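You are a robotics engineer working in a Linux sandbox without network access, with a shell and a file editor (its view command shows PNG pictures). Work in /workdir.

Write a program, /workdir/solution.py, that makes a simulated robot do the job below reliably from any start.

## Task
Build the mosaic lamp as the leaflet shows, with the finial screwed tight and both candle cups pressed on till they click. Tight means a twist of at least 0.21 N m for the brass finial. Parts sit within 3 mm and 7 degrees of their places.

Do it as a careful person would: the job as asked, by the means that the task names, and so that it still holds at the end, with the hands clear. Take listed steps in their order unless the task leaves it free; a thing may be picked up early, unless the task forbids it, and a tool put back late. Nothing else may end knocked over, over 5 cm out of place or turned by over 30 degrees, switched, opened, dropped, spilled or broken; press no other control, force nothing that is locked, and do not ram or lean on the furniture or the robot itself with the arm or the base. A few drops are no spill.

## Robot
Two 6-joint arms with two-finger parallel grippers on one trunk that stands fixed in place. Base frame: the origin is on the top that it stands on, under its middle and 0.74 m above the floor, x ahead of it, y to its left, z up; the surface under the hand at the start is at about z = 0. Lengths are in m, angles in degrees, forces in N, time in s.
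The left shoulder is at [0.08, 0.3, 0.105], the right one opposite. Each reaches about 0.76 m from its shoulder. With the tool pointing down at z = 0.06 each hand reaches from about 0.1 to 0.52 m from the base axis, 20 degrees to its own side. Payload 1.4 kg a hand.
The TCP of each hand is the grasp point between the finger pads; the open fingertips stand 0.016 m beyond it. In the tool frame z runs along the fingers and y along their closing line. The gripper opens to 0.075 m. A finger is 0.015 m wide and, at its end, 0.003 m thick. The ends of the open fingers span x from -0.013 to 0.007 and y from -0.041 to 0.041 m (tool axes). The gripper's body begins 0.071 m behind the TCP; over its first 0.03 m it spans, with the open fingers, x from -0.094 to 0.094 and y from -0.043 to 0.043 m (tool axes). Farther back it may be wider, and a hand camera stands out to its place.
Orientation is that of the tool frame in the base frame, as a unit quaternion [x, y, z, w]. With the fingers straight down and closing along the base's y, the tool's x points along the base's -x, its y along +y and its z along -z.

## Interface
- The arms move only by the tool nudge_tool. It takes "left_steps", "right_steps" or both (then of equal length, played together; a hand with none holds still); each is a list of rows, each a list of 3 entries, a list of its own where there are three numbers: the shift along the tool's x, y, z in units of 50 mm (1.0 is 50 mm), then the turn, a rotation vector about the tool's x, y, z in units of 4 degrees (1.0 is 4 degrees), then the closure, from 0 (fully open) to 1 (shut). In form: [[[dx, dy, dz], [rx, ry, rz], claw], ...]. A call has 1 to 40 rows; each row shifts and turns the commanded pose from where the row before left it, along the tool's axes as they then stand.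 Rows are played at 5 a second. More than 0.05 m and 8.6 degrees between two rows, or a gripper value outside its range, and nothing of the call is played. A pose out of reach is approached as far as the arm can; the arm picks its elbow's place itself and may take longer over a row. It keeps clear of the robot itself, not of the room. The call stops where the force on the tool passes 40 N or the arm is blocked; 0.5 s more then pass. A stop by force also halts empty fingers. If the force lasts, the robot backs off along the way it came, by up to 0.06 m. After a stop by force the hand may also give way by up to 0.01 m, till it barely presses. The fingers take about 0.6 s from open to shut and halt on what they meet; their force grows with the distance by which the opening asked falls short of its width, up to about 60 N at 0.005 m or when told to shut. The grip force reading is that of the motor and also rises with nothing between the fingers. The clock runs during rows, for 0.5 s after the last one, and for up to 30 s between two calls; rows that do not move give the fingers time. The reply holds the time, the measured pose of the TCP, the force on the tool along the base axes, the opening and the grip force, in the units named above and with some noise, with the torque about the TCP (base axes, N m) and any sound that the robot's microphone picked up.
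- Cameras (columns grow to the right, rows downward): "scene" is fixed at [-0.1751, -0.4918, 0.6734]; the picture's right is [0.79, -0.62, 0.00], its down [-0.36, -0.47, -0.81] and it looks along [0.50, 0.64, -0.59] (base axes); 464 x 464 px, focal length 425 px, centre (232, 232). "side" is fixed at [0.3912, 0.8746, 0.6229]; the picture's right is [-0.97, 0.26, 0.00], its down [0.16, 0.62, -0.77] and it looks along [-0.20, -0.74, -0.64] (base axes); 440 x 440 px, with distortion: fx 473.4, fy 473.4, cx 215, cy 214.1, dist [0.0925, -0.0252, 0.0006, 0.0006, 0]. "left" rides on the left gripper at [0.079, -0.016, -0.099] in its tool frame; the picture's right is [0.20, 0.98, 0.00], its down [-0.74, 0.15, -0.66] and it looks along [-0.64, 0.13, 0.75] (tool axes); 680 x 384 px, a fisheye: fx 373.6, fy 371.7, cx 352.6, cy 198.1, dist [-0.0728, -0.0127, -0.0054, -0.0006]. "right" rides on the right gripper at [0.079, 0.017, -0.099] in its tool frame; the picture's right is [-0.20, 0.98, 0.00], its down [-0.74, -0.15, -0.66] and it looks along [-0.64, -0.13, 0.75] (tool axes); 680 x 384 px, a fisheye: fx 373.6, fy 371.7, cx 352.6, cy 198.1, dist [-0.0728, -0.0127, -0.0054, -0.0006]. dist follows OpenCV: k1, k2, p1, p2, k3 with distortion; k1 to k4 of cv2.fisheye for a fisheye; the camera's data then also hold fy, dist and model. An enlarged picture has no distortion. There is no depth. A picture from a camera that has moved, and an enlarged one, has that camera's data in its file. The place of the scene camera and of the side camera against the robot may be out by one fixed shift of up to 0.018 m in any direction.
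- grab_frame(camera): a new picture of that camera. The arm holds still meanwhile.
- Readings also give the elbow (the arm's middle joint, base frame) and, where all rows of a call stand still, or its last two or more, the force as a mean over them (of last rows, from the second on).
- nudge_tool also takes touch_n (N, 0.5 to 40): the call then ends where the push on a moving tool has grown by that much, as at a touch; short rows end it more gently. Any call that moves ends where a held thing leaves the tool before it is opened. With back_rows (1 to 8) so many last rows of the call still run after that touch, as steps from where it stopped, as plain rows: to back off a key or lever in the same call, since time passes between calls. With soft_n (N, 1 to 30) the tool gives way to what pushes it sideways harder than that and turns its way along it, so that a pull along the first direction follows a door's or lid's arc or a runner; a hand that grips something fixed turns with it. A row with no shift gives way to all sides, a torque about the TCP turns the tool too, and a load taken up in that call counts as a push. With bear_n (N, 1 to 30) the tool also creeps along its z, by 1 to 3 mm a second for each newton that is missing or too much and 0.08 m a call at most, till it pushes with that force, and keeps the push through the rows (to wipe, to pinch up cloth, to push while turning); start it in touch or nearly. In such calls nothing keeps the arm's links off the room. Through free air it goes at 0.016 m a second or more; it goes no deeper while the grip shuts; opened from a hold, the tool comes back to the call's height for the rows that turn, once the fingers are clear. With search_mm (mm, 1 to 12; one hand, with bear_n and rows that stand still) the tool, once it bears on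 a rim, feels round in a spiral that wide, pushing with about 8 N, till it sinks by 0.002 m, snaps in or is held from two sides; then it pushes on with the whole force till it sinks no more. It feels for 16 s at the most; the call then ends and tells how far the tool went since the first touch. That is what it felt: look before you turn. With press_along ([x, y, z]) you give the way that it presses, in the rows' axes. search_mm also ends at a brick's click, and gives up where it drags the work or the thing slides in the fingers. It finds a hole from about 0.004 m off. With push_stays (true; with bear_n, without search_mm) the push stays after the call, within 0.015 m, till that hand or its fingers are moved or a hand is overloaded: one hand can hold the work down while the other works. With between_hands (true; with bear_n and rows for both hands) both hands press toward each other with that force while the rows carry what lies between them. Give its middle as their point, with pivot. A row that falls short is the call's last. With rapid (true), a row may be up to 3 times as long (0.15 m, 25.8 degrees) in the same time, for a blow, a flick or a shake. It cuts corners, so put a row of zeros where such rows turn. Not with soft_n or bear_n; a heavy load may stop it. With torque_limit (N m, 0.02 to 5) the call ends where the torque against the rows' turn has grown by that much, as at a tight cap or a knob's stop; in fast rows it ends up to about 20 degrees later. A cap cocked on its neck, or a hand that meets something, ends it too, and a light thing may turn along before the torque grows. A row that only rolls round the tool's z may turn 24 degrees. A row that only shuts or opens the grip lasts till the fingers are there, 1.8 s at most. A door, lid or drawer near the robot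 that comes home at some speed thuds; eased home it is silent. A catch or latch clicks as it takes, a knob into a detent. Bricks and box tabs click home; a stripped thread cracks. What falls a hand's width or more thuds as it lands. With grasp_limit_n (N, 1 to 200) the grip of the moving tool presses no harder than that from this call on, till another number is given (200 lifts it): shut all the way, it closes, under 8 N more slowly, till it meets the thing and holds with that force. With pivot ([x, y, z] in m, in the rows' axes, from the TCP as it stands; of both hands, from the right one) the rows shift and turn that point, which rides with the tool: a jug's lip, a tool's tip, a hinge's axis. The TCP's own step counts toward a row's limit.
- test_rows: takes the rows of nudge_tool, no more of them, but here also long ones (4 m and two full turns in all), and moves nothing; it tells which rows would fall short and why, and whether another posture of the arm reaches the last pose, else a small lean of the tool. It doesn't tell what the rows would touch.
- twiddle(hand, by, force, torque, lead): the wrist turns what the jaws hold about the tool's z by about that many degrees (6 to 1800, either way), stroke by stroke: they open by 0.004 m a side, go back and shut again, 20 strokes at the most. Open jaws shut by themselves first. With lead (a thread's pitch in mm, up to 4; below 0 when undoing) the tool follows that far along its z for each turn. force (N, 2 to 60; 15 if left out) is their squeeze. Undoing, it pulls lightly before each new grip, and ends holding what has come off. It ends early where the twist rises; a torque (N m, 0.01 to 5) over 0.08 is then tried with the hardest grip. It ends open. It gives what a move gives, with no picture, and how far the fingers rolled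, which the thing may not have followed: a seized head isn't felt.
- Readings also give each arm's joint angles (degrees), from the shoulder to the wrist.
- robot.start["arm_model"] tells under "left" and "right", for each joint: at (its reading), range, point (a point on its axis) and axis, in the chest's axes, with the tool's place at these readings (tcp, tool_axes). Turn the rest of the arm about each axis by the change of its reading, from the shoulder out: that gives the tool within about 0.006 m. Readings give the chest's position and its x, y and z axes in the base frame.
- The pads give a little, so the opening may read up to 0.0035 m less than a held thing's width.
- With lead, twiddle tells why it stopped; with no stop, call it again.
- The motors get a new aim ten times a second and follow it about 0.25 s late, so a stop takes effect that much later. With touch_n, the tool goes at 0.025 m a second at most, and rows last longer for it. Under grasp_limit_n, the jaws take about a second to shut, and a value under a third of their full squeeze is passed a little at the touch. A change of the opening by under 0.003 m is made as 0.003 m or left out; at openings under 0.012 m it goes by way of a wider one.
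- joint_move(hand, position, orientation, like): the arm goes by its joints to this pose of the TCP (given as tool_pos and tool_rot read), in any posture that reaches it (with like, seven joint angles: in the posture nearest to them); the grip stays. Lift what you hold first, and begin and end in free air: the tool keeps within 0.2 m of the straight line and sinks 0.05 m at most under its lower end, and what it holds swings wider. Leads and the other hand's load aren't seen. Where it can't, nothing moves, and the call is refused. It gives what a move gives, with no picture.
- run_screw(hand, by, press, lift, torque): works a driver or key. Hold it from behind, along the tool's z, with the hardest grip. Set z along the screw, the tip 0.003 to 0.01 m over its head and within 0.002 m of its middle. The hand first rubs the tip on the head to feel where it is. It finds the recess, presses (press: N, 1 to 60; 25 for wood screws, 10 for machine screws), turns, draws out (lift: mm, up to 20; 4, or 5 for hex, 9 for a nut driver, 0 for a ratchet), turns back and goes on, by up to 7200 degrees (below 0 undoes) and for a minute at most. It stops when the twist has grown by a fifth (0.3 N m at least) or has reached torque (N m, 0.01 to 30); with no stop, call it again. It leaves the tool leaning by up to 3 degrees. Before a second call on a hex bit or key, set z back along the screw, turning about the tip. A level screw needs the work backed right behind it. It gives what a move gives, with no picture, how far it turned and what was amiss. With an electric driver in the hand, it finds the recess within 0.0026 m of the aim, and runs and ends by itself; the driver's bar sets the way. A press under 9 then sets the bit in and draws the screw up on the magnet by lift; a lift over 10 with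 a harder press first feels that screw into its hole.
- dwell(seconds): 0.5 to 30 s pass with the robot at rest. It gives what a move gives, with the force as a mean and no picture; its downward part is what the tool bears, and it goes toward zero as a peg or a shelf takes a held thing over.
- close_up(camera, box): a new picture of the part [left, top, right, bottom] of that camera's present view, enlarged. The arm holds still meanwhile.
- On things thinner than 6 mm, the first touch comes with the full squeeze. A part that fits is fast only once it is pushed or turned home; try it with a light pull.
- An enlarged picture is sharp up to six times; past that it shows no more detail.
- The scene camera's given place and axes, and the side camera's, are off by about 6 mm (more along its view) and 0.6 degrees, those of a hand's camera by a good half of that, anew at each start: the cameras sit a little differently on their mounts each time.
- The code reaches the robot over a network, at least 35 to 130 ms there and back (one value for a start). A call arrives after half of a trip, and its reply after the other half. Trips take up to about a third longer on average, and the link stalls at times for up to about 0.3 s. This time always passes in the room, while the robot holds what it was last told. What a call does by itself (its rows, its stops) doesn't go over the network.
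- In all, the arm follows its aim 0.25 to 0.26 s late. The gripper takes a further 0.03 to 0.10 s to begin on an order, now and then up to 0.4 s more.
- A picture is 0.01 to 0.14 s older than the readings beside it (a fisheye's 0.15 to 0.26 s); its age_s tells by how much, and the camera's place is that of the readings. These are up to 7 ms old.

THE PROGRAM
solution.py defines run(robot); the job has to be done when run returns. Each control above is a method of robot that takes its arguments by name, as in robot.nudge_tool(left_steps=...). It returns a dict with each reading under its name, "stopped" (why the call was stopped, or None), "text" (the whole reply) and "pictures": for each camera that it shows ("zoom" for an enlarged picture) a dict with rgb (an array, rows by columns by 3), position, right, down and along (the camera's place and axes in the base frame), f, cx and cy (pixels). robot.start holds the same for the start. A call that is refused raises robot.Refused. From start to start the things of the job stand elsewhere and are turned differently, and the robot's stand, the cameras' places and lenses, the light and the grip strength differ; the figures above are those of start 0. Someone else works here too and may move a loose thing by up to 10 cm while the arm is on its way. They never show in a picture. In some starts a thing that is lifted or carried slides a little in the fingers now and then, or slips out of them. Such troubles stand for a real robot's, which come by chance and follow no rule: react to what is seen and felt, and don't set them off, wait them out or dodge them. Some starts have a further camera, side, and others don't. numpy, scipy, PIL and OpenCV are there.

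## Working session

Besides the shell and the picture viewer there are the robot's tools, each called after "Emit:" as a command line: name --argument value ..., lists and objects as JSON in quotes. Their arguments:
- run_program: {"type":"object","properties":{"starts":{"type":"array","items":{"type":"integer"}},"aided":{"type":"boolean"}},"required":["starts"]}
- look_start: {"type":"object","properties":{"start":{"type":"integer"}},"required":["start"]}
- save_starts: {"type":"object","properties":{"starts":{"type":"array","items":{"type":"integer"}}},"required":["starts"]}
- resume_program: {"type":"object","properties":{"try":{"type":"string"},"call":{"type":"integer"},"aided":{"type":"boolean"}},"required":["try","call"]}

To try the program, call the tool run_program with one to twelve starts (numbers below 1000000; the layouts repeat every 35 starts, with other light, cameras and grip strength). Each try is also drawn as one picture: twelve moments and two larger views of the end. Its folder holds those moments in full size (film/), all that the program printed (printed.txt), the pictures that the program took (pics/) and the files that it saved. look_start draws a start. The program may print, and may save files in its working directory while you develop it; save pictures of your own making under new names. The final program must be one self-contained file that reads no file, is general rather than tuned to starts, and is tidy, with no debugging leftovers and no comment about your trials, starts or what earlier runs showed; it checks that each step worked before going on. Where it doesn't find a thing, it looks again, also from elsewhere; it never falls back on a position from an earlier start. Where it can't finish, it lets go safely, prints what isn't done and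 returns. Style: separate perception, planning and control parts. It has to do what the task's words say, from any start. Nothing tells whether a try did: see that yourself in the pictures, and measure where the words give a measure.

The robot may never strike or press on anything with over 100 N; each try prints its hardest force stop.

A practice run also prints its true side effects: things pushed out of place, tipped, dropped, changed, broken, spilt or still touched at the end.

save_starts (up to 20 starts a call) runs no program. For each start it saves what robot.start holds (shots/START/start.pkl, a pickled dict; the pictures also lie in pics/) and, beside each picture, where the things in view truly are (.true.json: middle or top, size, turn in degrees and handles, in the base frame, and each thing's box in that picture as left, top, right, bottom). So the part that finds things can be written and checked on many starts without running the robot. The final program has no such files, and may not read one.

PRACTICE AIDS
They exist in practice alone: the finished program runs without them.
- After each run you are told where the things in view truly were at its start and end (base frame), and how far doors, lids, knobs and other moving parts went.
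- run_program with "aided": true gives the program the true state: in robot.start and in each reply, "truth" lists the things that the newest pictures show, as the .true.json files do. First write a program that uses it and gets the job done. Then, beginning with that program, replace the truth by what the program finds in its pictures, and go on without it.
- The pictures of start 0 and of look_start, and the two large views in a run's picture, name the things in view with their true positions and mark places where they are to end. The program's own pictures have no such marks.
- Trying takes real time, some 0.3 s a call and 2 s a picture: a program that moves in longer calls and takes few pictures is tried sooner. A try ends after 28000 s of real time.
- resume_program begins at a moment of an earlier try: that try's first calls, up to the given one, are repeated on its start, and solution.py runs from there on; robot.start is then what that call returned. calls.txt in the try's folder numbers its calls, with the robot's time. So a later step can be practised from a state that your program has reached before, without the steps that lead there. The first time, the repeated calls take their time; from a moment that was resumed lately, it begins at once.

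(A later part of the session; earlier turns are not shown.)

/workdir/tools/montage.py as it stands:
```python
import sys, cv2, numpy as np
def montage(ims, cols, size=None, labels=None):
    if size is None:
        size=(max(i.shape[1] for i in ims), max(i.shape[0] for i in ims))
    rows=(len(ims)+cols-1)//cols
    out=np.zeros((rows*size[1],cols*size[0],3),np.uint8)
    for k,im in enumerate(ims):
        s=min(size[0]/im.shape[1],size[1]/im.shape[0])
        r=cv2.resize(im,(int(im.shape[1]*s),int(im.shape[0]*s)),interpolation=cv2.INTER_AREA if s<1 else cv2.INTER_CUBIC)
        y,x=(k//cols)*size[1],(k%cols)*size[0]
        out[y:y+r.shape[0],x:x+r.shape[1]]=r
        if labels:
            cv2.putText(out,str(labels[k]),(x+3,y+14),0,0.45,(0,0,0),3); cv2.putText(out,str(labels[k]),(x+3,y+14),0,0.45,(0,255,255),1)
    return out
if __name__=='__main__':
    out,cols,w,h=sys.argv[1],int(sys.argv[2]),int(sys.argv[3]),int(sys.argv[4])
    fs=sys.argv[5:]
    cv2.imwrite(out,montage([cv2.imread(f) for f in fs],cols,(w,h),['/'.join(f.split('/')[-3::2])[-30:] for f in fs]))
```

View /workdir/view/m1.png

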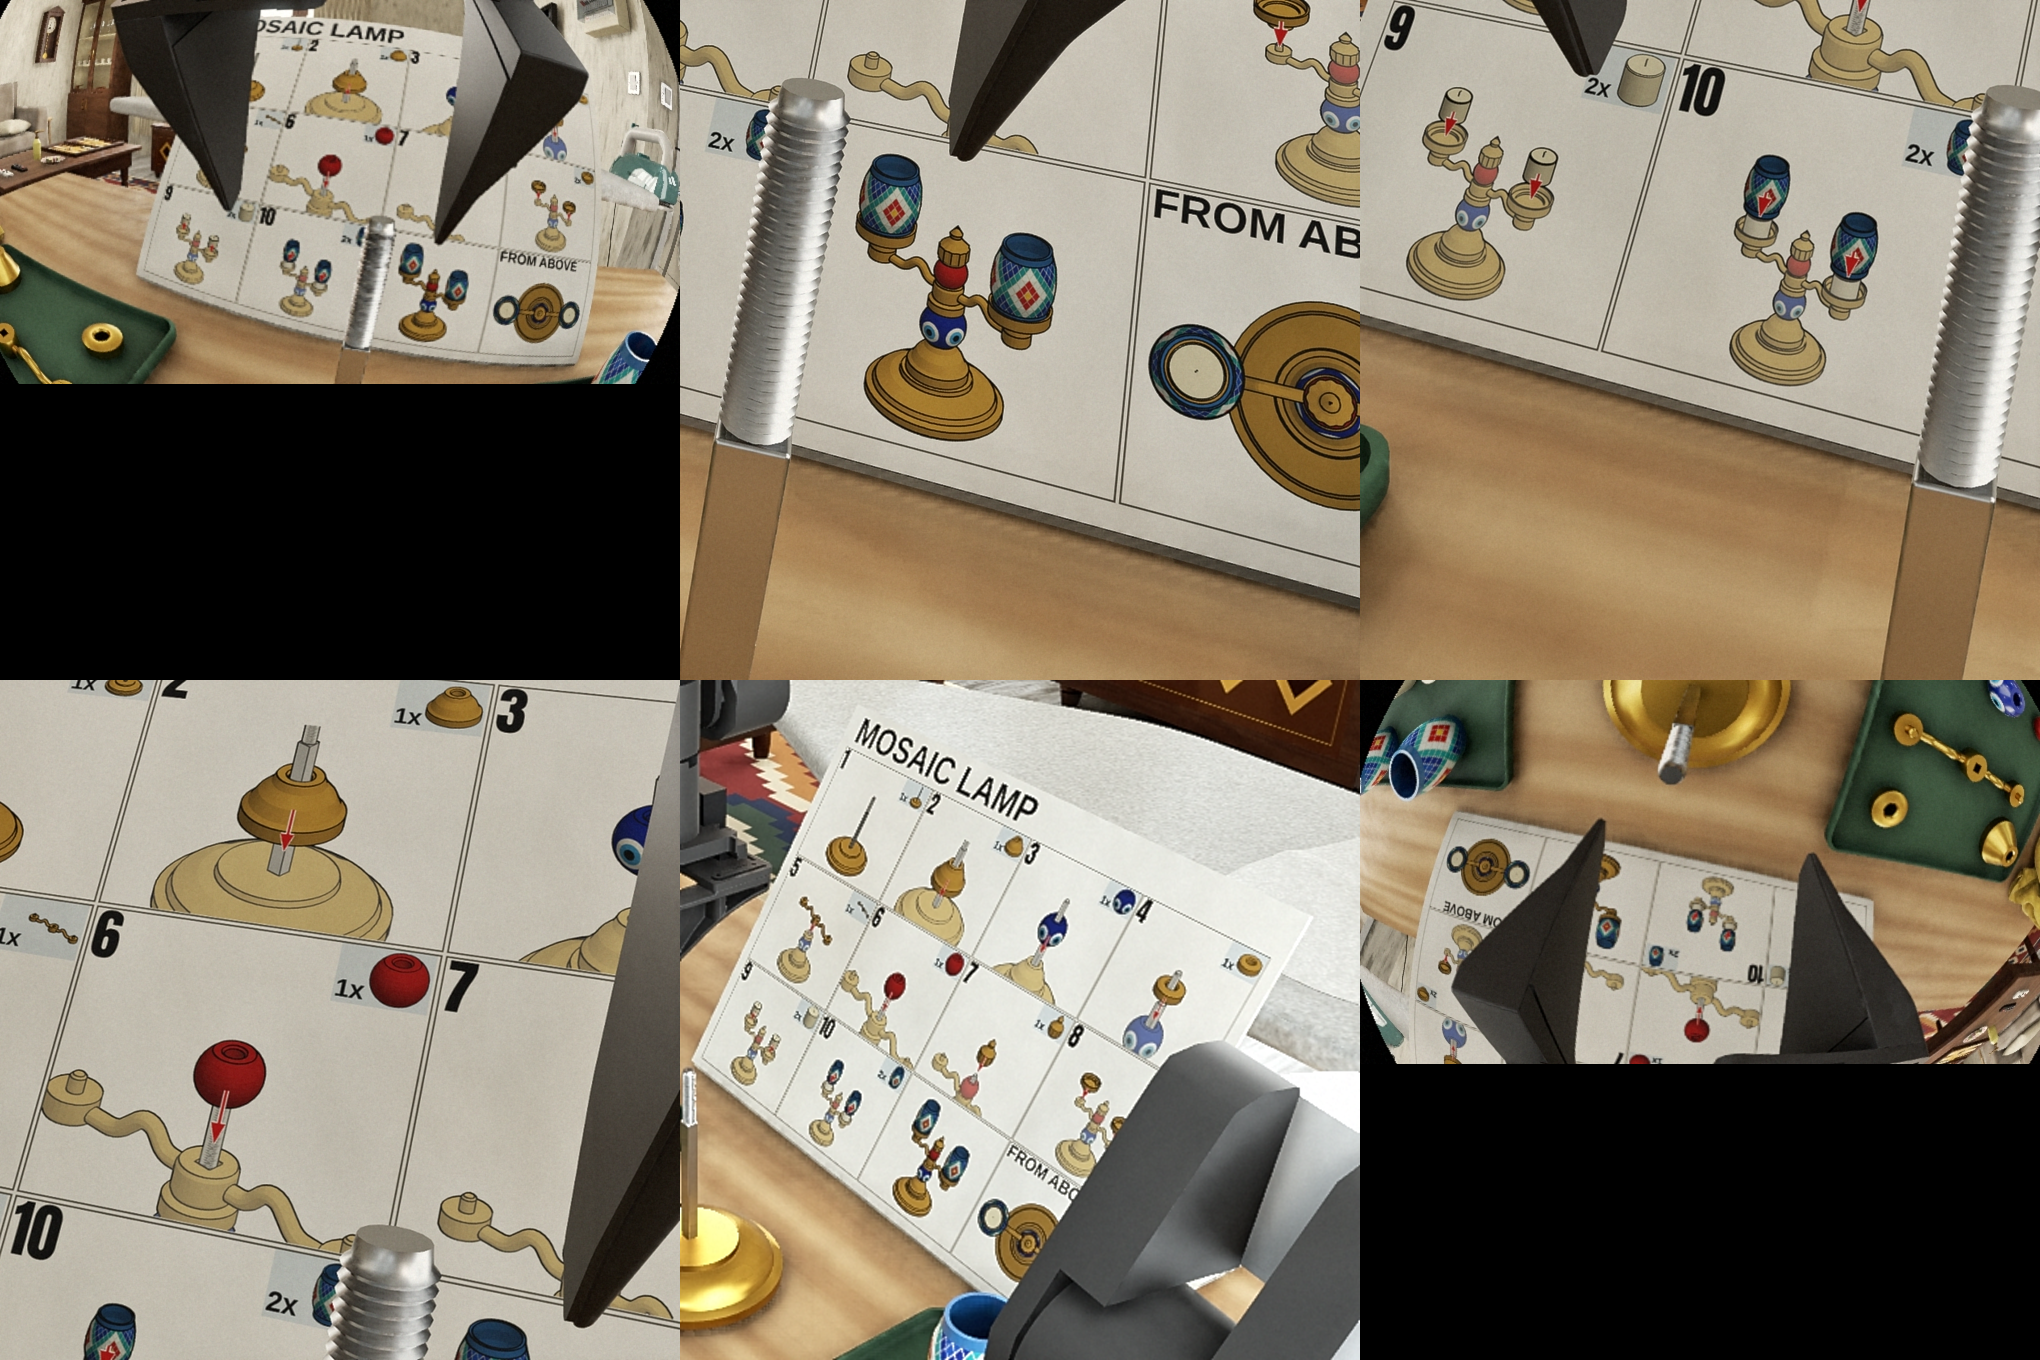

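View /workdir/view/m2.png

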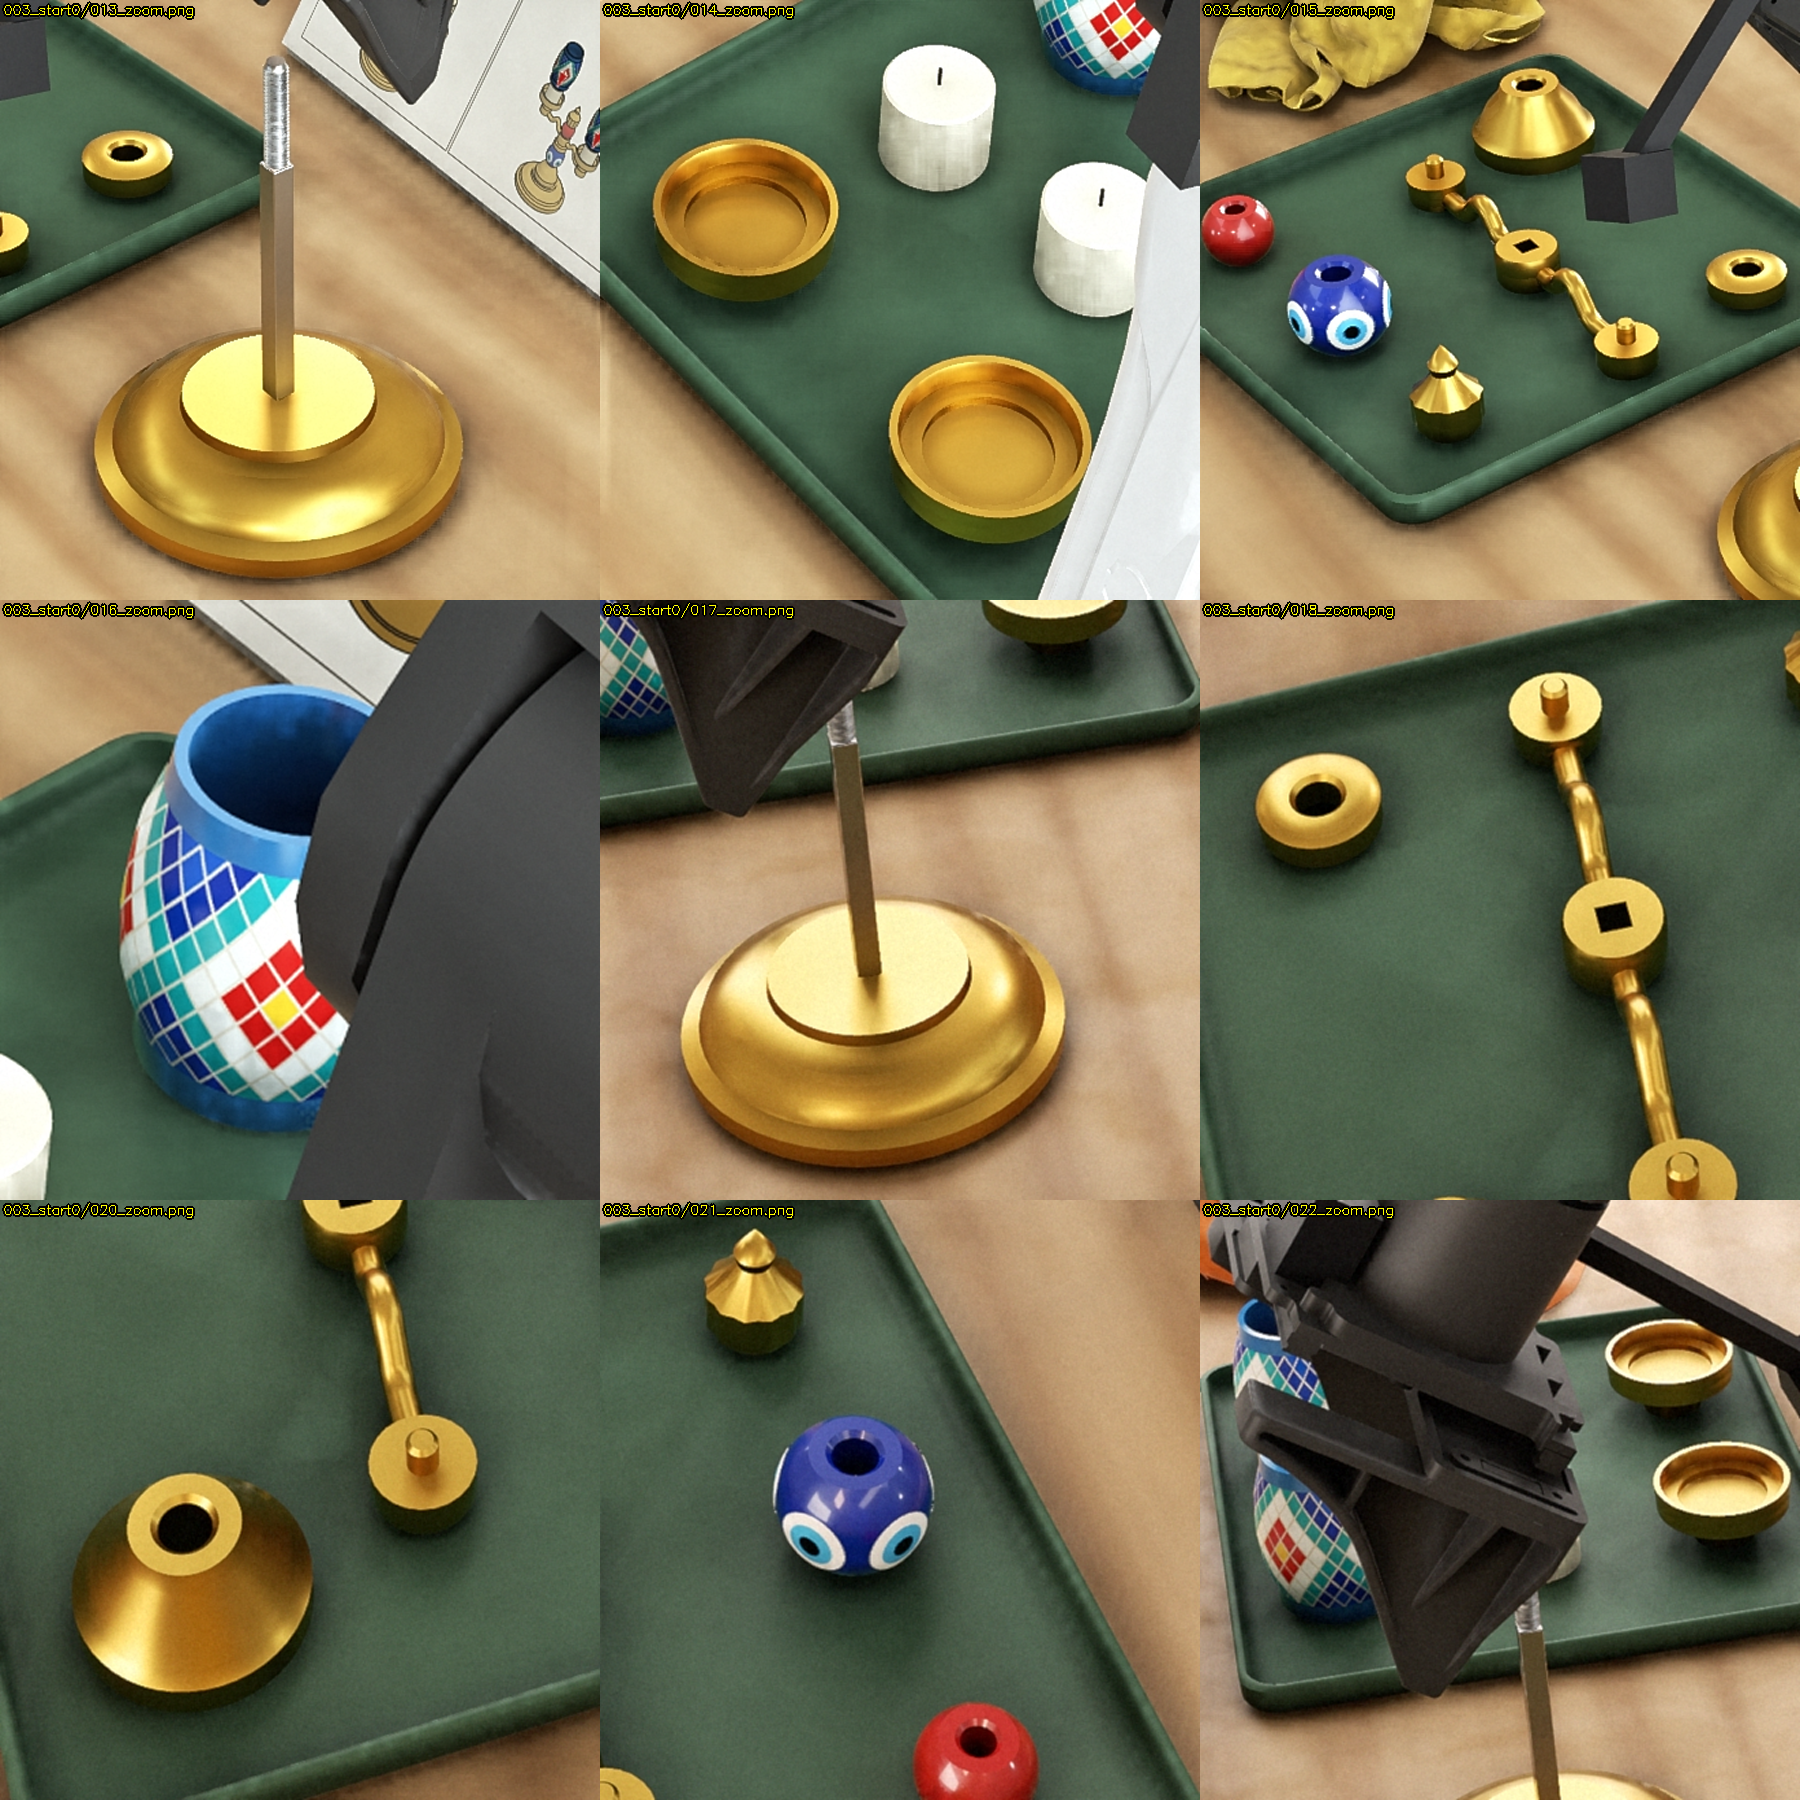

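```bash
cd /workdir
python3 - <<'E'
import pickle,numpy as np
from scipy.spatial.transform import Rotation as R
np.set_printoptions(precision=4,suppress=True)
for s in (0,3,7,12):
  d=pickle.load(open(f'/workdir/shots/{s}/start.pkl','rb'))
  for h in ('left','right'):
    m=d['arm_model'][h]
    idx=[0,1,3,4,5,6]
    at=np.array(m['at'])[idx]; P=np.array(m['point'])[idx]; A=np.array(m['axis'])[idx]; A/=np.linalg.norm(A,axis=1)[:,None]
    q=np.array([0,0,90,90,90,0.])
    T=np.eye(4); out=[]
    for i in range(6):
        out.append((T[:3,:3]@P[i]+T[:3,3],T[:3,:3]@A[i]))
        Ti=np.eye(4); Ti[:3,:3]=R.from_rotvec(A[i]*np.radians(q[i]-at[i])).as_matrix(); Ti[:3,3]=P[i]-Ti[:3,:3]@P[i]
        T=T@Ti
    if s==0:
        for o in out: print(o)
    print(h,T[:3,:3]@m['tcp']+T[:3,3],(T[:3,:3]@np.array(m['tool_axes']).T).ravel(), d['chest position'],d['chest axes'], np.array(m['tcp'])+d['chest position']-d[h+'_tool_pos'])
    p=d['pictures'][h]; Rt=np.array(m['tool_axes']).T
    print('   cam',Rt.T@(p['position']-d[h+'_tool_pos']),Rt.T@p['right'],Rt.T@p['down'],Rt.T@p['along'],p['cx'],p['cy'],p['fy'],p['dist'])
E
```

```text
(array([ 0.06  ,  0.3   , -0.0409]), array([ 0.,  0., -1.]))
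(array([0.08  , 0.2999, 0.    ]), array([0., 1., 0.]))
(array([0.08 , 0.3  , 0.264]), array([ 0.,  1., -0.]))
(array([0.325, 0.3  , 0.324]), array([ 0.,  1., -0.]))
(array([0.3645, 0.3001, 0.2501]), array([ 1.    , -0.    ,  0.0001]))
(array([0.325 , 0.3   , 0.2148]), array([-0.0001,  0.0001,  1.    ]))
left [0.281  0.3    0.0837] [-1.     -0.      0.0001  0.      1.     -0.0001 -0.0001 -0.0001 -1.    ] [0.0001, -0.0001, 0.105] [[1.0, 0.0, 0.0], [0.0, 1.0, 0.0], [0.0, 0.0, 1.0]] [ 0.     -0.0001  0.0001]
   cam [ 0.078  -0.0156 -0.0992] [ 0.2032  0.9791 -0.    ] [-0.7377  0.153  -0.6576] [-0.6438  0.1337  0.7534] 352.6 198.1 371.7 [-0.0728 -0.0127 -0.0054 -0.0006]
(array([ 0.06  , -0.3   , -0.0409]), array([0., 0., 1.]))
(array([ 0.08  , -0.2999,  0.    ]), array([-0.,  1.,  0.]))
(array([ 0.08  , -0.2999,  0.2641]), array([-0.,  1., -0.]))
(array([ 0.325 , -0.3   ,  0.3241]), array([-0.,  1., -0.]))
(array([ 0.3644, -0.3   ,  0.25  ]), array([-1., -0.,  0.]))
(array([ 0.325 , -0.3   ,  0.2147]), array([ 0.,  0., -1.]))
right [ 0.281  -0.3     0.0837] [-1.  0.  0.  0.  1.  0. -0. -0. -1.] [0.0001, -0.0001, 0.105] [[1.0, 0.0, 0.0], [0.0, 1.0, 0.0], [0.0, 0.0, 1.0]] [-0.0001 -0.0002  0.0002]
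   cam [ 0.0774  0.0155 -0.1002] [-0.2027  0.9792 -0.0007] [-0.7379 -0.1532 -0.6573] [-0.6438 -0.1328  0.7536] 352.6 198.1 371.7 [-0.0728 -0.0127 -0.0054 -0.0006]
left [0.281  0.3    0.0837] [-1.      0.0001 -0.      0.0001  1.      0.0001  0.      0.0001 -1.    ] [-0.0, 0.0003, 0.105] [[1.0, 0.0, 0.0], [0.0, 1.0, 0.0], [0.0, 0.0, 1.0]] [-0.0001  0.0005  0.    ]
   cam [ 0.0801 -0.0154 -0.0992] [ 0.2033  0.9791 -0.0001] [-0.7383  0.1532 -0.6569] [-0.6434  0.1337  0.7538] 352.6 198.1 371.7 [-0.0728 -0.0127 -0.0054 -0.0006]
right [ 0.281  -0.3     0.0838] [-1.      0.      0.0001 -0.      1.     -0.0001 -0.0001 -0.     -1.    ] [-0.0, 0.0003, 0.105] [[1.0, 0.0, 0.0], [0.0, 1.0, 0.0], [0.0, 0.0, 1.0]] [ 0.      0.0003 -0.0001]
   cam [ 0.0788  0.0183 -0.0998] [-0.2026  0.9793 -0.0006] [-0.7383 -0.153  -0.6568] [-0.6433 -0.1326  0.7539] 352.6 198.1 371.7 [-0.0728 -0.0127 -0.0054 -0.0006]
left [0.281  0.3    0.0837] [-1.     -0.      0.0001  0.      1.      0.0001 -0.0001  0.0001 -1.    ] [-0.0, 0.0, 0.1049] [[1.0, 0.0, 0.0], [0.0, 1.0, 0.0], [0.0, 0.0, 1.0]] [ 0.0002  0.     -0.0002]
   cam [ 0.0808 -0.016  -0.0981] [0.2021 0.9794 0.0005] [-0.7384  0.1525 -0.6568] [-0.6434  0.1324  0.754 ] 352.6 198.1 371.7 [-0.0728 -0.0127 -0.0054 -0.0006]
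right [ 0.281  -0.3     0.0837] [-1.      0.0001  0.0001  0.0001  1.     -0.     -0.     -0.0001 -1.    ] [-0.0, 0.0, 0.1049] [[1.0, 0.0, 0.0], [0.0, 1.0, 0.0], [0.0, 0.0, 1.0]] [ 0.0001  0.0001 -0.0001]
   cam [ 0.079   0.018  -0.0998] [-0.2037  0.979   0.0002] [-0.7382 -0.1534 -0.6568] [-0.6431 -0.1339  0.754 ] 352.6 198.1 371.7 [-0.0728 -0.0127 -0.0054 -0.0006]
left [0.281  0.3    0.0837] [-1.     -0.     -0.     -0.0001  1.      0.0001  0.      0.0001 -1.    ] [-0.0002, 0.0001, 0.1051] [[1.0, 0.0, 0.0], [0.0, 1.0, 0.0], [0.0, 0.0, 1.0]] [-0.0003  0.0002  0.    ]
   cam [ 0.08   -0.0173 -0.099 ] [0.204  0.979  0.0003] [-0.7381  0.1541 -0.6568] [-0.6431  0.1338  0.754 ] 352.6 198.1 371.7 [-0.0728 -0.0127 -0.0054 -0.0006]
right [ 0.281  -0.3     0.0838] [-1.      0.0001 -0.      0.      1.      0.0001  0.      0.     -1.    ] [-0.0002, 0.0001, 0.1051] [[1.0, 0.0, 0.0], [0.0, 1.0, 0.0], [0.0, 0.0, 1.0]] [ 0.     -0.      0.0004]
   cam [ 0.0807  0.0166 -0.1001] [-0.2017  0.9795  0.0001] [-0.7387 -0.152  -0.6567] [-0.6432 -0.1325  0.7542] 352.6 198.1 371.7 [-0.0728 -0.0127 -0.0054 -0.0006]
```

```bash
cd /workdir; mkdir -p dev; cat > dev/base0.py <<'E'
import numpy as np, pickle, cv2
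from scipy.spatial.transform import Rotation as Rot
DOWN=np.diag([-1.,1.,-1.])
def rx(a): c,s=np.cos(a),np.sin(a); return np.array([[1,0,0],[0,c,-s],[0,s,c]])
def ry(a): c,s=np.cos(a),np.sin(a); return np.array([[c,0,s],[0,1,0],[-s,0,c]])
def rz(a): c,s=np.cos(a),np.sin(a); return np.array([[c,-s,0],[s,c,0],[0,0,1]])
rad=np.radians
BASE={'left':np.array([.06,.3,.105]),'right':np.array([.06,-.3,.105])}
LIM=rad([[-148,148],[-88,118],[-88,85],[-178,-2],[-88,88],[-118,118]])
WT=np.array([.044,0,.1663])
def fk(h,a):
    R=rz(a[0]); p=BASE[h]+R@[.02,0,0]
    R=R@ry(a[1]); p=p+R@[0,0,.264]
    R=R@ry(a[2]); p=p+R@[.245,0,.06]
    R=R@ry(a[3]); p=p+R@[0,0,-.074]
    R=R@rx(a[4])@rz(a[5])@DOWN
    return p+R@WT,R
def ik(h,p,R):
    w=p-R@WT-BASE[h]
    a1=np.arctan2(w[1],w[0])
    M=rz(-a1)@R@DOWN
    P=np.arctan2(M[0,2],M[2,2]); a5=-np.arcsin(np.clip(M[1,2],-1,1)); a6=np.arctan2(M[1,0],M[1,1])
    x=np.hypot(w[0],w[1])-.02+.074*np.sin(P); z=w[2]+.074*np.cos(P)
    L1,L2=.264,np.hypot(.245,.06); d=np.hypot(x,z)
    if d>L1+L2-.002: return None
    a2=np.arctan2(x,z)-np.arccos(np.clip((L1*L1+d*d-L2*L2)/(2*L1*d),-1,1))
    a23=np.arctan2(.06,.245)-np.arctan2(z-L1*np.cos(a2),x-L1*np.sin(a2))
    return np.array([a1,a2,a23-a2,P-a23,a5,a6])
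def margin(h,p,R):
    a=ik(h,np.array(p),R)
    if a is None: return -90
    return np.degrees(min((a-LIM[:,0]).min(),(LIM[:,1]-a).min()))
def orient(yaw,tilt=0,side=0):
    "yaw: heading the camera looks to; tilt>0: fingers point along heading (camera low)"
    return rz(rad(yaw))@ry(-rad(tilt))@rx(rad(side))@DOWN
class Arm:
    def __init__(s,robot,h,log):
        s.robot,s.h,s.log=robot,h,log; s.read(robot.start); s.cp,s.cR=s.p.copy(),s.R.copy(); s.claw=0
    def read(s,r):
        s.r=r; s.p=np.array(r[s.h+'_tool_pos']); s.R=Rot.from_quat(r[s.h+'_tool_rot']).as_matrix()
    def rows(s,poses):
        rows=[]
        for p,R in poses:
            rows.append([(s.cR.T@(p-s.cp)/.05).tolist(),(Rot.from_matrix(s.cR.T@R).as_rotvec(degrees=True)/4).tolist(),s.claw]); s.cp,s.cR=p,R
        return rows
    def play(s,poses,**k):
        for i in range(0,len(poses),40):
            r=s.robot.nudge_tool(**{s.h+'_steps':s.rows(poses[i:i+40])},**k); s.read(r)
            s.log.append(dict(kind='move',h=s.h,cp=s.cp,cR=s.cR,r={a:b for a,b in r.items() if a!='pictures'}))
            if r['stopped'] or 'out of reach' in r['text']:
                print('STOP',r['stopped'],[l for l in r['text'].split('\n') if 'reach' in l]); s.cp,s.cR=s.p.copy(),s.R.copy(); break
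        return r
    def line(s,p,R=None,step=.03,**k):
        p=np.array(p,float); R=s.cR if R is None else R
        v=Rot.from_matrix(s.cR.T@R).as_rotvec()
        n=int(max(1,np.ceil(np.linalg.norm(p-s.cp)/step),np.ceil(np.linalg.norm(v)/rad(8))))
        return s.play([(s.cp+(p-s.cp)*t,s.cR@Rot.from_rotvec(v*t).as_matrix()) for t in np.arange(1,n+1)/n],**k)
    def joints(s,a):
        a0=ik(s.h,s.cp,s.cR); n=1
        while True:
            P=[fk(s.h,a0+(a-a0)*t) for t in np.arange(0,n+1)/n]
            if all(np.linalg.norm(b[0]-c[0])<.04 and Rot.from_matrix(b[1].T@c[1]).magnitude()<rad(8.3) for b,c in zip(P,P[1:])): break
            n+=1
        return s.play(P[1:]+P[-1:]*3)
    def snap(s,cam=None,box=None,tag=''):
        cam=cam or s.h
        r=s.robot.grab_frame(camera=cam) if box is None else s.robot.close_up(camera=cam,box=[int(b) for b in box])
        p=r['pictures'][cam if box is None else 'zoom']
        s.log.append(dict(kind='pic',h=s.h,cam=cam,box=box,tag=tag,pic=p,truth=r.get('truth'),r={a:b for a,b in s.r.items() if a!='pictures'}))
        return p
def project(pic,X):
    X=np.atleast_2d(X)-pic['position']; x,y,z=X@pic['right'],X@pic['down'],X@pic['along']
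    if pic.get('model')=='fisheye':
        r=np.hypot(x,y)+1e-12; t=np.arctan2(r,z); k=pic['dist']; d=t*(1+k[0]*t**2+k[1]*t**4+k[2]*t**6+k[3]*t**8)/r
    else:
        d=1/z
        if 'dist' in pic:
            k=pic['dist']; r2=(x*x+y*y)/z/z; d=d*(1+k[0]*r2+k[1]*r2*r2)
    return np.c_[pic['cx']+pic['f']*x*d,pic['cy']+pic.get('fy',pic['f'])*y*d]
E
cat > dev/e1.py <<'E'
HULL=np.array([[0,.041,.016],[0,-.041,.016],[-.094,.05,-.071],[-.094,-.05,-.071],[.1,.03,-.085],[.1,-.03,-.085],[0,0,0],[-.05,.06,-.04],[-.05,-.06,-.04],[.05,0,-.08]])
def safe(h,a,foot):
    p,R=fk(h,a); H=p+HULL@R.T
    if H[:,2].min()<.10: return False
    if ((np.hypot(*(H[:,:2]-foot).T)<.09)&(H[:,2]<.19)).any(): return False
    if (H[:,0]>foot[0]+.11+.5*H[:,2]).any() or (H[:,0]<.12).any(): return False
    sg=1 if h=='left' else -1
    if (sg*H[:,1]<-.22).any(): return False
    if ((H[:,1]>foot[1]+.40)&(H[:,2]<.14)).any(): return False
    return True
def run(robot):
    log=[]; A={h:Arm(robot,h,log) for h in ('left','right')}
    T={t['name']:np.array(t['centre']) for t in robot.start['truth']}
    foot=np.array([.335,.18]) if T['red bead'][1]>.4 else np.array([.285,-.07])
    rng=np.random.default_rng(1)
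    park={'left':rad([25,-10,0,-10,0,0]),'right':rad([-25,-10,0,-10,0,0])}
    for h in A:
        A[h].snap()
        A[h].joints(rad([0,0,-5,-10,0,0])); A[h].joints(park[h])
    for c in ('scene','side'):
        p=A['left'].snap(c)
    for h in A:
        a0=park[h]; n=0
        while n<36:
            sg=1 if h=='left' else -1
            look=np.r_[foot[0]+rng.uniform(-.08,.08),foot[1]+sg*rng.uniform(0,.28),0.02]
            R=orient(rng.uniform(-130,130),rng.uniform(-25,25),rng.uniform(-15,15))
            al=R@[-.64,0,.75]; p=look-al*rng.uniform(.22,.38)-R@[.079,0,-.099]
            if margin(h,p,R)<4: continue
            a=ik(h,p,R)
            if not all(safe(h,a0+(a-a0)*t,foot) for t in np.linspace(.1,1,25)): continue
            A[h].joints(a); A[h].snap(); a0=a; n+=1
        mid=a0.copy(); mid[1:4]=rad([-10,-15,-10]); A[h].joints(mid); A[h].joints(park[h])
    pickle.dump(log,open('log.pkl','wb'))
E
cat dev/base0.py dev/e1.py > solution.py
```

```text
(no output)
```

Emit:
run_program --starts '[9,1]' --aided true

```text
start 9: the program ran to its end; ended at 215 s after 156 calls; force stops 0; side effects: none; picture: runs/004_start9/film.png
truly, at the start (base frame, m): brass bell middle [0.335, 0.27, 0.02], turned -90.0 degrees; blue eye bead middle [0.185, 0.19, 0.021], turned -90.0 degrees; brass collar middle [0.335, 0.11, 0.01], turned -90.0 degrees; two-armed bracket middle [0.26, 0.195, 0.016], turned -90.0 degrees; red bead middle [0.185, 0.275, 0.016], turned -90.0 degrees; votive candle middle [0.258, -0.28, 0.02], turned -90.0 degrees; mosaic shade middle [0.34, -0.28, 0.039], turned -90.0 degrees; votive candle middle [0.258, -0.39, 0.02], turned -90.0 degrees; mosaic shade middle [0.34, -0.39, 0.039], turned -90.0 degrees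; brass finial middle [0.185, 0.11, 0.024], turned 90.0 degrees; candle cup middle [0.178, -0.28, 0.018], turned 90.0 degrees; candle cup middle [0.178, -0.39, 0.018], turned 90.0 degrees; yellow t-shirt middle [0.335, 0.434, 0.035], its own corners (two of the hem, then the upper outer ends) [[0.356, 0.344, 0.014], [0.369, 0.429, 0.002], [0.407, 0.504, 0.001], [0.245, 0.395, 0.004]], the middle of its top edge [0.294, 0.52, 0.004], 22% lying open; green shade tray middle [0.26, -0.335, 0.007], turned -90.0 degrees; green stem tray middle [0.26, 0.195, 0.007], turned -90.0 degrees; lamp leaflet middle [0.534, -0.093, 0.133], turned -91.0 degrees
truly, at the end (base frame, m): brass bell middle [0.335, 0.27, 0.02], turned -90.0 degrees; blue eye bead middle [0.185, 0.19, 0.021], turned -90.0 degrees; brass collar middle [0.335, 0.11, 0.01], turned -90.0 degrees; two-armed bracket middle [0.26, 0.195, 0.016], turned -90.0 degrees; red bead middle [0.185, 0.275, 0.016], turned -90.0 degrees; votive candle middle [0.258, -0.28, 0.02], turned -90.0 degrees; mosaic shade middle [0.34, -0.28, 0.039], turned -90.0 degrees; votive candle middle [0.258, -0.39, 0.02], turned -90.0 degrees; mosaic shade middle [0.34, -0.39, 0.039], turned -90.0 degrees; brass finial middle [0.185, 0.11, 0.024], turned 90.0 degrees; candle cup middle [0.178, -0.28, 0.018], turned 90.0 degrees; candle cup middle [0.178, -0.39, 0.018], turned 90.0 degrees; yellow t-shirt middle [0.335, 0.434, 0.035], its own corners (two of the hem, then the upper outer ends) [[0.356, 0.344, 0.014], [0.369, 0.429, 0.002], [0.407, 0.504, 0.001], [0.245, 0.395, 0.004]], the middle of its top edge [0.294, 0.52, 0.004], 22% lying open; green shade tray middle [0.26, -0.335, 0.007], turned -90.0 degrees; orange napkin middle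 [0.319, -0.567, 0.018], its own corners [[0.327, -0.548, 0.001], [0.421, -0.593, 0.001], [0.231, -0.557, 0.04], [0.183, -0.553, 0.001]], 22% lying open; green stem tray middle [0.26, 0.195, 0.007], turned -90.0 degrees

start 1: the program ran to its end; ended at 242 s after 156 calls; force stops 0; side effects: none; picture: runs/004_start1/film.png
truly, at the start (base frame, m): brass bell middle [0.385, 0.52, 0.02], turned -90.0 degrees; blue eye bead middle [0.235, 0.44, 0.021], turned -90.0 degrees; brass collar middle [0.385, 0.36, 0.01], turned -90.0 degrees; two-armed bracket middle [0.31, 0.445, 0.016], turned -90.0 degrees; red bead middle [0.235, 0.525, 0.016], turned -90.0 degrees; votive candle middle [0.29, -0.034, 0.02], turned -92.0 degrees; mosaic shade middle [0.372, -0.038, 0.039], turned -92.0 degrees; votive candle middle [0.285, -0.144, 0.02], turned -92.0 degrees; mosaic shade middle [0.367, -0.148, 0.039], turned -92.0 degrees; brass finial middle [0.235, 0.36, 0.024], turned 90.0 degrees; candle cup middle [0.21, -0.031, 0.018], turned 88.0 degrees; candle cup middle [0.206, -0.141, 0.018], turned 88.0 degrees; orange napkin middle [0.369, -0.317, 0.018], its own corners [[0.377, -0.298, 0.001], [0.471, -0.343, 0.001], [0.281, -0.307, 0.04], [0.233, -0.303, 0.001]], 22% lying open; lamp foot middle [0.335, 0.18, 0.08], turned -90.0 degrees; lamp leaflet middle [0.57, 0.205, 0.133], turned -86.0 degrees; green stem tray middle [0.31, 0.445, 0.007], turned -90.0 degrees
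truly, at the end (base frame, m): brass bell middle [0.385, 0.52, 0.02], turned -90.0 degrees; blue eye bead middle [0.235, 0.44, 0.021], turned -90.0 degrees; brass collar middle [0.385, 0.36, 0.01], turned -90.0 degrees; two-armed bracket middle [0.31, 0.445, 0.016], turned -90.0 degrees; red bead middle [0.235, 0.525, 0.016], turned -90.0 degrees; votive candle middle [0.29, -0.034, 0.02], turned -92.0 degrees; mosaic shade middle [0.372, -0.038, 0.039], turned -92.0 degrees; votive candle middle [0.285, -0.144, 0.02], turned -92.0 degrees; mosaic shade middle [0.367, -0.148, 0.039], turned -92.0 degrees; brass finial middle [0.235, 0.36, 0.024], turned 90.0 degrees; candle cup middle [0.21, -0.031, 0.018], turned 88.0 degrees; candle cup middle [0.206, -0.141, 0.018], turned 88.0 degrees; green stem tray middle [0.31, 0.445, 0.007], turned -90.0 degrees; orange napkin middle [0.369, -0.317, 0.018], its own corners [[0.377, -0.298, 0.001], [0.471, -0.343, 0.001], [0.281, -0.307, 0.04], [0.233, -0.303, 0.001]], 22% lying open; lamp foot middle [0.335, 0.18, 0.08], turned -90.0 degrees; yellow t-shirt middle [0.385, 0.684, 0.035], its own corners (two of the hem, then the upper outer ends) [[0.406, 0.594, 0.014], [0.419, 0.679, 0.002], [0.457, 0.754, 0.001], [0.295, 0.645, 0.004]], the middle of its top edge [0.344, 0.77, 0.004], 22% lying open
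```

```bash
cd /workdir; ls runs runs/004*
```

```text
runs:
003_start0
004_start1
004_start9

runs/004_start1:
calls.txt
film
film.png
log.pkl
pics
printed.txt
solution.py

runs/004_start9:
calls.txt
film
film.png
log.pkl
pics
printed.txt
solution.py
```

```bash
cd /workdir; df -h . | tail -1; du -sh runs/004*; cat runs/004_start9/printed.txt; python3 - <<'E'
import sys; sys.path[:0]=['dev','tools']
from base0 import *
from montage import montage
np.set_printoptions(precision=1,suppress=True,linewidth=200)
log=pickle.load(open('runs/004_start9/log.pkl','rb'))
for e in [e for e in log if e['kind']=='move'][::3]:
    h=e['h']; r=e['r']; p=np.array(r[h+'_tool_pos']); R=Rot.from_quat(r[h+'_tool_rot']).as_matrix()
    print(h[0],(p-e['cp'])*1000,np.degrees(ik(h,p,R)-ik(h,e['cp'],e['cR'])),np.degrees(ik(h,p,R)),r[h+'_joint angles'],r[h+'_contact_force'])
ims=[e['pic']['rgb'][...,::-1] for e in log if e['kind']=='pic'][4::5]
cv2.imwrite('view/m1.png',montage(ims[:15],3))
E
```

```text
/dev/vda        252G  1.8G   80G   3% /
91M	runs/004_start1
93M	runs/004_start9
l [4.7 0.4 0.1] [ 0.1  1.  -1.  -0.  -0.2 -0.2] [  0.1   1.   -6.  -10.   -0.2  -0.2] [-0.1, 1.0, 0.0, 84.0, 80.0, 89.9, -0.2] [1.3, 0.3, -0.3]
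r [ 1.6  0.2 -1.8] [ 0.4  0.4  0.1 -0.2 -0.3  0. ] [-24.6  -9.6   0.1 -10.2  -0.3   0. ] [-24.7, -9.6, 0.0, 90.1, 79.8, 90.2, -0.2] [0.0, 0.1, -0.2]
l [-0.3 -0.4 -0.1] [ 0.1 -0.2  0.2 -0.3 -0.4  0.3] [-26.2   1.9   7.9  -6.7   2.7 -96.3] [26.2, 2.0, 0.0, 97.9, 83.4, 92.7, -96.3] [0.1, 0.8, -0.3]
l [-1.   2.5 -1.4] [ 0.  -0.2  0.6 -0.1  0.4  0.4] [-45.3   1.9  14.  -23.6  10.3 -69.2] [45.3, 1.9, 0.0, 104.1, 66.4, 100.3, -69.3] [-1.7, 0.6, -0.2]
l [ 0.4 -2.1 -0.3] [-0.5  0.4 -0.3  0.1 -0.   0.7] [ -4.1  -9.5  16.8 -10.7 -14.2 -71. ] [4.1, -9.5, 0.0, 106.8, 79.3, 75.8, -71.0] [0.4, -0.6, -0.3]
l [ 1.7 -0.6  1.2] [-0.5  0.4 -0.5  0.1  0.5  0.5] [  0.9 -15.1  17.8  -7.   -2.3 -93.2] [-0.9, -15.1, 0.0, 107.8, 82.9, 87.8, -93.2] [0.8, -0.3, 0.9]
l [ 0.3 -0.7 -1. ] [ 0.2  0.1  0.2 -0.3 -0.4 -0.2] [-34.6  -0.8   7.6  -6.9  -9.3  44.5] [34.6, -0.7, 0.0, 97.5, 83.2, 80.7, 44.5] [-0.6, -0.2, -0.9]
l [-1.1  0.8  0.2] [-0.2 -0.3  0.1  0.1  0.5 -0.1] [-20.3  15.2  -0.6 -11.4 -25.   53.4] [20.4, 15.3, 0.0, 89.4, 78.5, 65.1, 53.4] [-0.7, 0.4, -0.5]
l [ 0.9 -2.3  1.1] [-0.3  0.4 -0.6  0.2 -0.4  0.6] [ -9.6  -9.2  22.6  -6.1 -10.1 -70.2] [9.7, -9.2, 0.0, 112.6, 83.8, 79.9, -70.3] [0.9, 0.3, 0.4]
l [-1.7 -2.7 -1.4] [-0.9  0.2  0.2  0.  -0.1  0.3] [-27.4 -18.5  26.4 -12.9  -4.6 -73.6] [27.4, -18.5, 0.0, 116.4, 77.1, 85.3, -73.6] [0.3, -1.0, 0.0]
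l [-0.7 -3.1  1.3] [-0.6  0.  -0.4  0.4 -0.1  0.6] [ -12.7   -5.8    4.2  -10.3   10.3 -100.7] [12.7, -5.8, 0.0, 94.3, 79.6, 100.4, -100.6] [0.2, -0.8, 0.0]
l [ 1.4 -1.  -0. ] [-0.3  0.3 -0.2 -0.2  0.2  0. ] [-22.  -19.9  23.3 -14.3  -8.6 -40.4] [21.9, -20.0, 0.0, 113.2, 75.7, 81.4, -40.5] [0.8, 0.0, -0.2]
l [-2.1  0.9  0.3] [-0.  -0.5  0.4  0.1  0.1 -0.2] [-18.3  -4.5  15.  -17.9   4.9 -92.6] [18.3, -4.5, 0.0, 105.1, 72.1, 95.0, -92.6] [-0.6, 0.0, 0.3]
l [ 2.6 -0.2  0.9] [ 0.1  0.3 -0.4 -0.1  0.  -0.5] [-21.4 -18.9  24.5  -7.7 -15.5 -43. ] [21.3, -18.8, 0.0, 114.4, 82.4, 74.5, -43.1] [0.6, -0.4, 0.4]
r [ 1.  -1.8  0.5] [-0.3 -0.1 -0.1 -0.  -0.3  0.2] [  6.3  -4.9  16.1 -10.6  14.7  -2.6] [6.3, -4.8, 0.0, 106.1, 79.4, 75.3, 2.6] [0.3, -0.3, -0.7]
r [0.8 1.9 2.2] [ 0.9  0.6 -0.8  0.2 -0.5 -1.2] [ 22.5 -31.   36.6 -18.    7.2  57.5] [22.4, -31.0, 0.0, 126.6, 72.0, 82.7, -57.6] [-0.7, 1.0, 0.3]
r [-2.5 -1.2 -0.6] [ 0.3 -0.3  0.3  0.4 -0.4  0.2] [ 21.7 -20.5  29.2 -25.2   4.4  65.9] [21.8, -20.5, 0.0, 119.3, 64.7, 85.7, -65.8] [-1.6, 0.1, 0.0]
r [-0.6 -0.8 -0.1] [-0.2  0.1 -0.1  0.2  0.2 -0.4] [24.7 -9.   8.4 -7.8 -2.7 92.3] [24.7, -9.0, 0.0, 98.5, 82.2, 92.7, -92.3] [-0.5, -0.4, -1.1]
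r [ 0.2 -1.3 -0.1] [-0.1  0.6 -0.5  0.3 -0.3  0.4] [-36.   -9.3  29.5  -7.9  23.2 -81.2] [-35.9, -9.4, 0.0, 119.6, 82.1, 66.8, 81.2] [0.3, 0.0, 0.2]
r [-1.   0.9  0.7] [-0.1 -0.3  0.2  0.   0.5 -0.1] [ 16.9   3.2  13.   -6.7  -1.5 -55.7] [16.9, 3.3, 0.0, 103.0, 83.4, 91.6, 55.7] [-1.0, -0.2, -0.3]
r [1.7 0.5 0.4] [-0.1  0.6 -0.5  0.1  0.2  0.1] [  6.2 -21.9  32.1  -9.3 -18.   84.1] [6.2, -22.0, 0.0, 122.1, 80.7, 108.0, -84.1] [0.7, 1.0, 0.1]
r [-2.3  0.6 -1.5] [ 0.1 -0.4  0.7 -0.2  0.1 -0.3] [  7.1   3.3  12.3 -10.1 -18.   40.9] [7.0, 3.3, 0.0, 102.2, 80.0, 108.0, -40.9] [-0.3, 0.2, -1.0]
r [ 1.  -1.9  1.5] [-0.3  0.5 -0.7  0.6 -0.3  0.4] [ 18.2 -11.   19.8 -23.7 -11.7 103.2] [18.1, -11.1, 0.0, 109.8, 66.3, 101.6, -103.3] [0.3, -0.4, -0.1]
r [-1.6 -0.4  0.5] [ 0.1 -0.5  0.5 -0.2 -0.2 -0.2] [ 17.4   7.4   5.8 -14.7   7.2  71.7] [17.4, 7.5, 0.0, 95.8, 75.3, 82.8, -71.7] [-1.0, -0.1, -0.8]
r [-2.1 -0.7 -0.9] [-0.3 -0.3  0.5 -0.1  0.2  0.8] [-11.4  -7.1  22.7 -19.3  -3.2  42.8] [-11.3, -7.0, 0.0, 112.7, 70.7, 93.3, -42.8] [0.0, 0.6, -0.2]
r [-0.4 -0.7 -0.4] [-0.2  0.6 -0.6  0.8  0.3 -0.8] [ 44.  -16.5  22.6 -19.6 -24.1  90.9] [44.1, -16.6, 0.0, 112.6, 70.4, 114.1, -90.9] [-0.2, 0.3, 1.1]
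r [-1.8 -0.5 -1.5] [-0.   0.4 -0.5  1.  -0.1 -0.1] [ -1.2  -9.6 -15.5  -9.   -5.1  70.1] [-1.3, -9.6, 0.0, 74.5, 81.0, 95.0, -70.2] [0.1, 0.5, -0.3]
```

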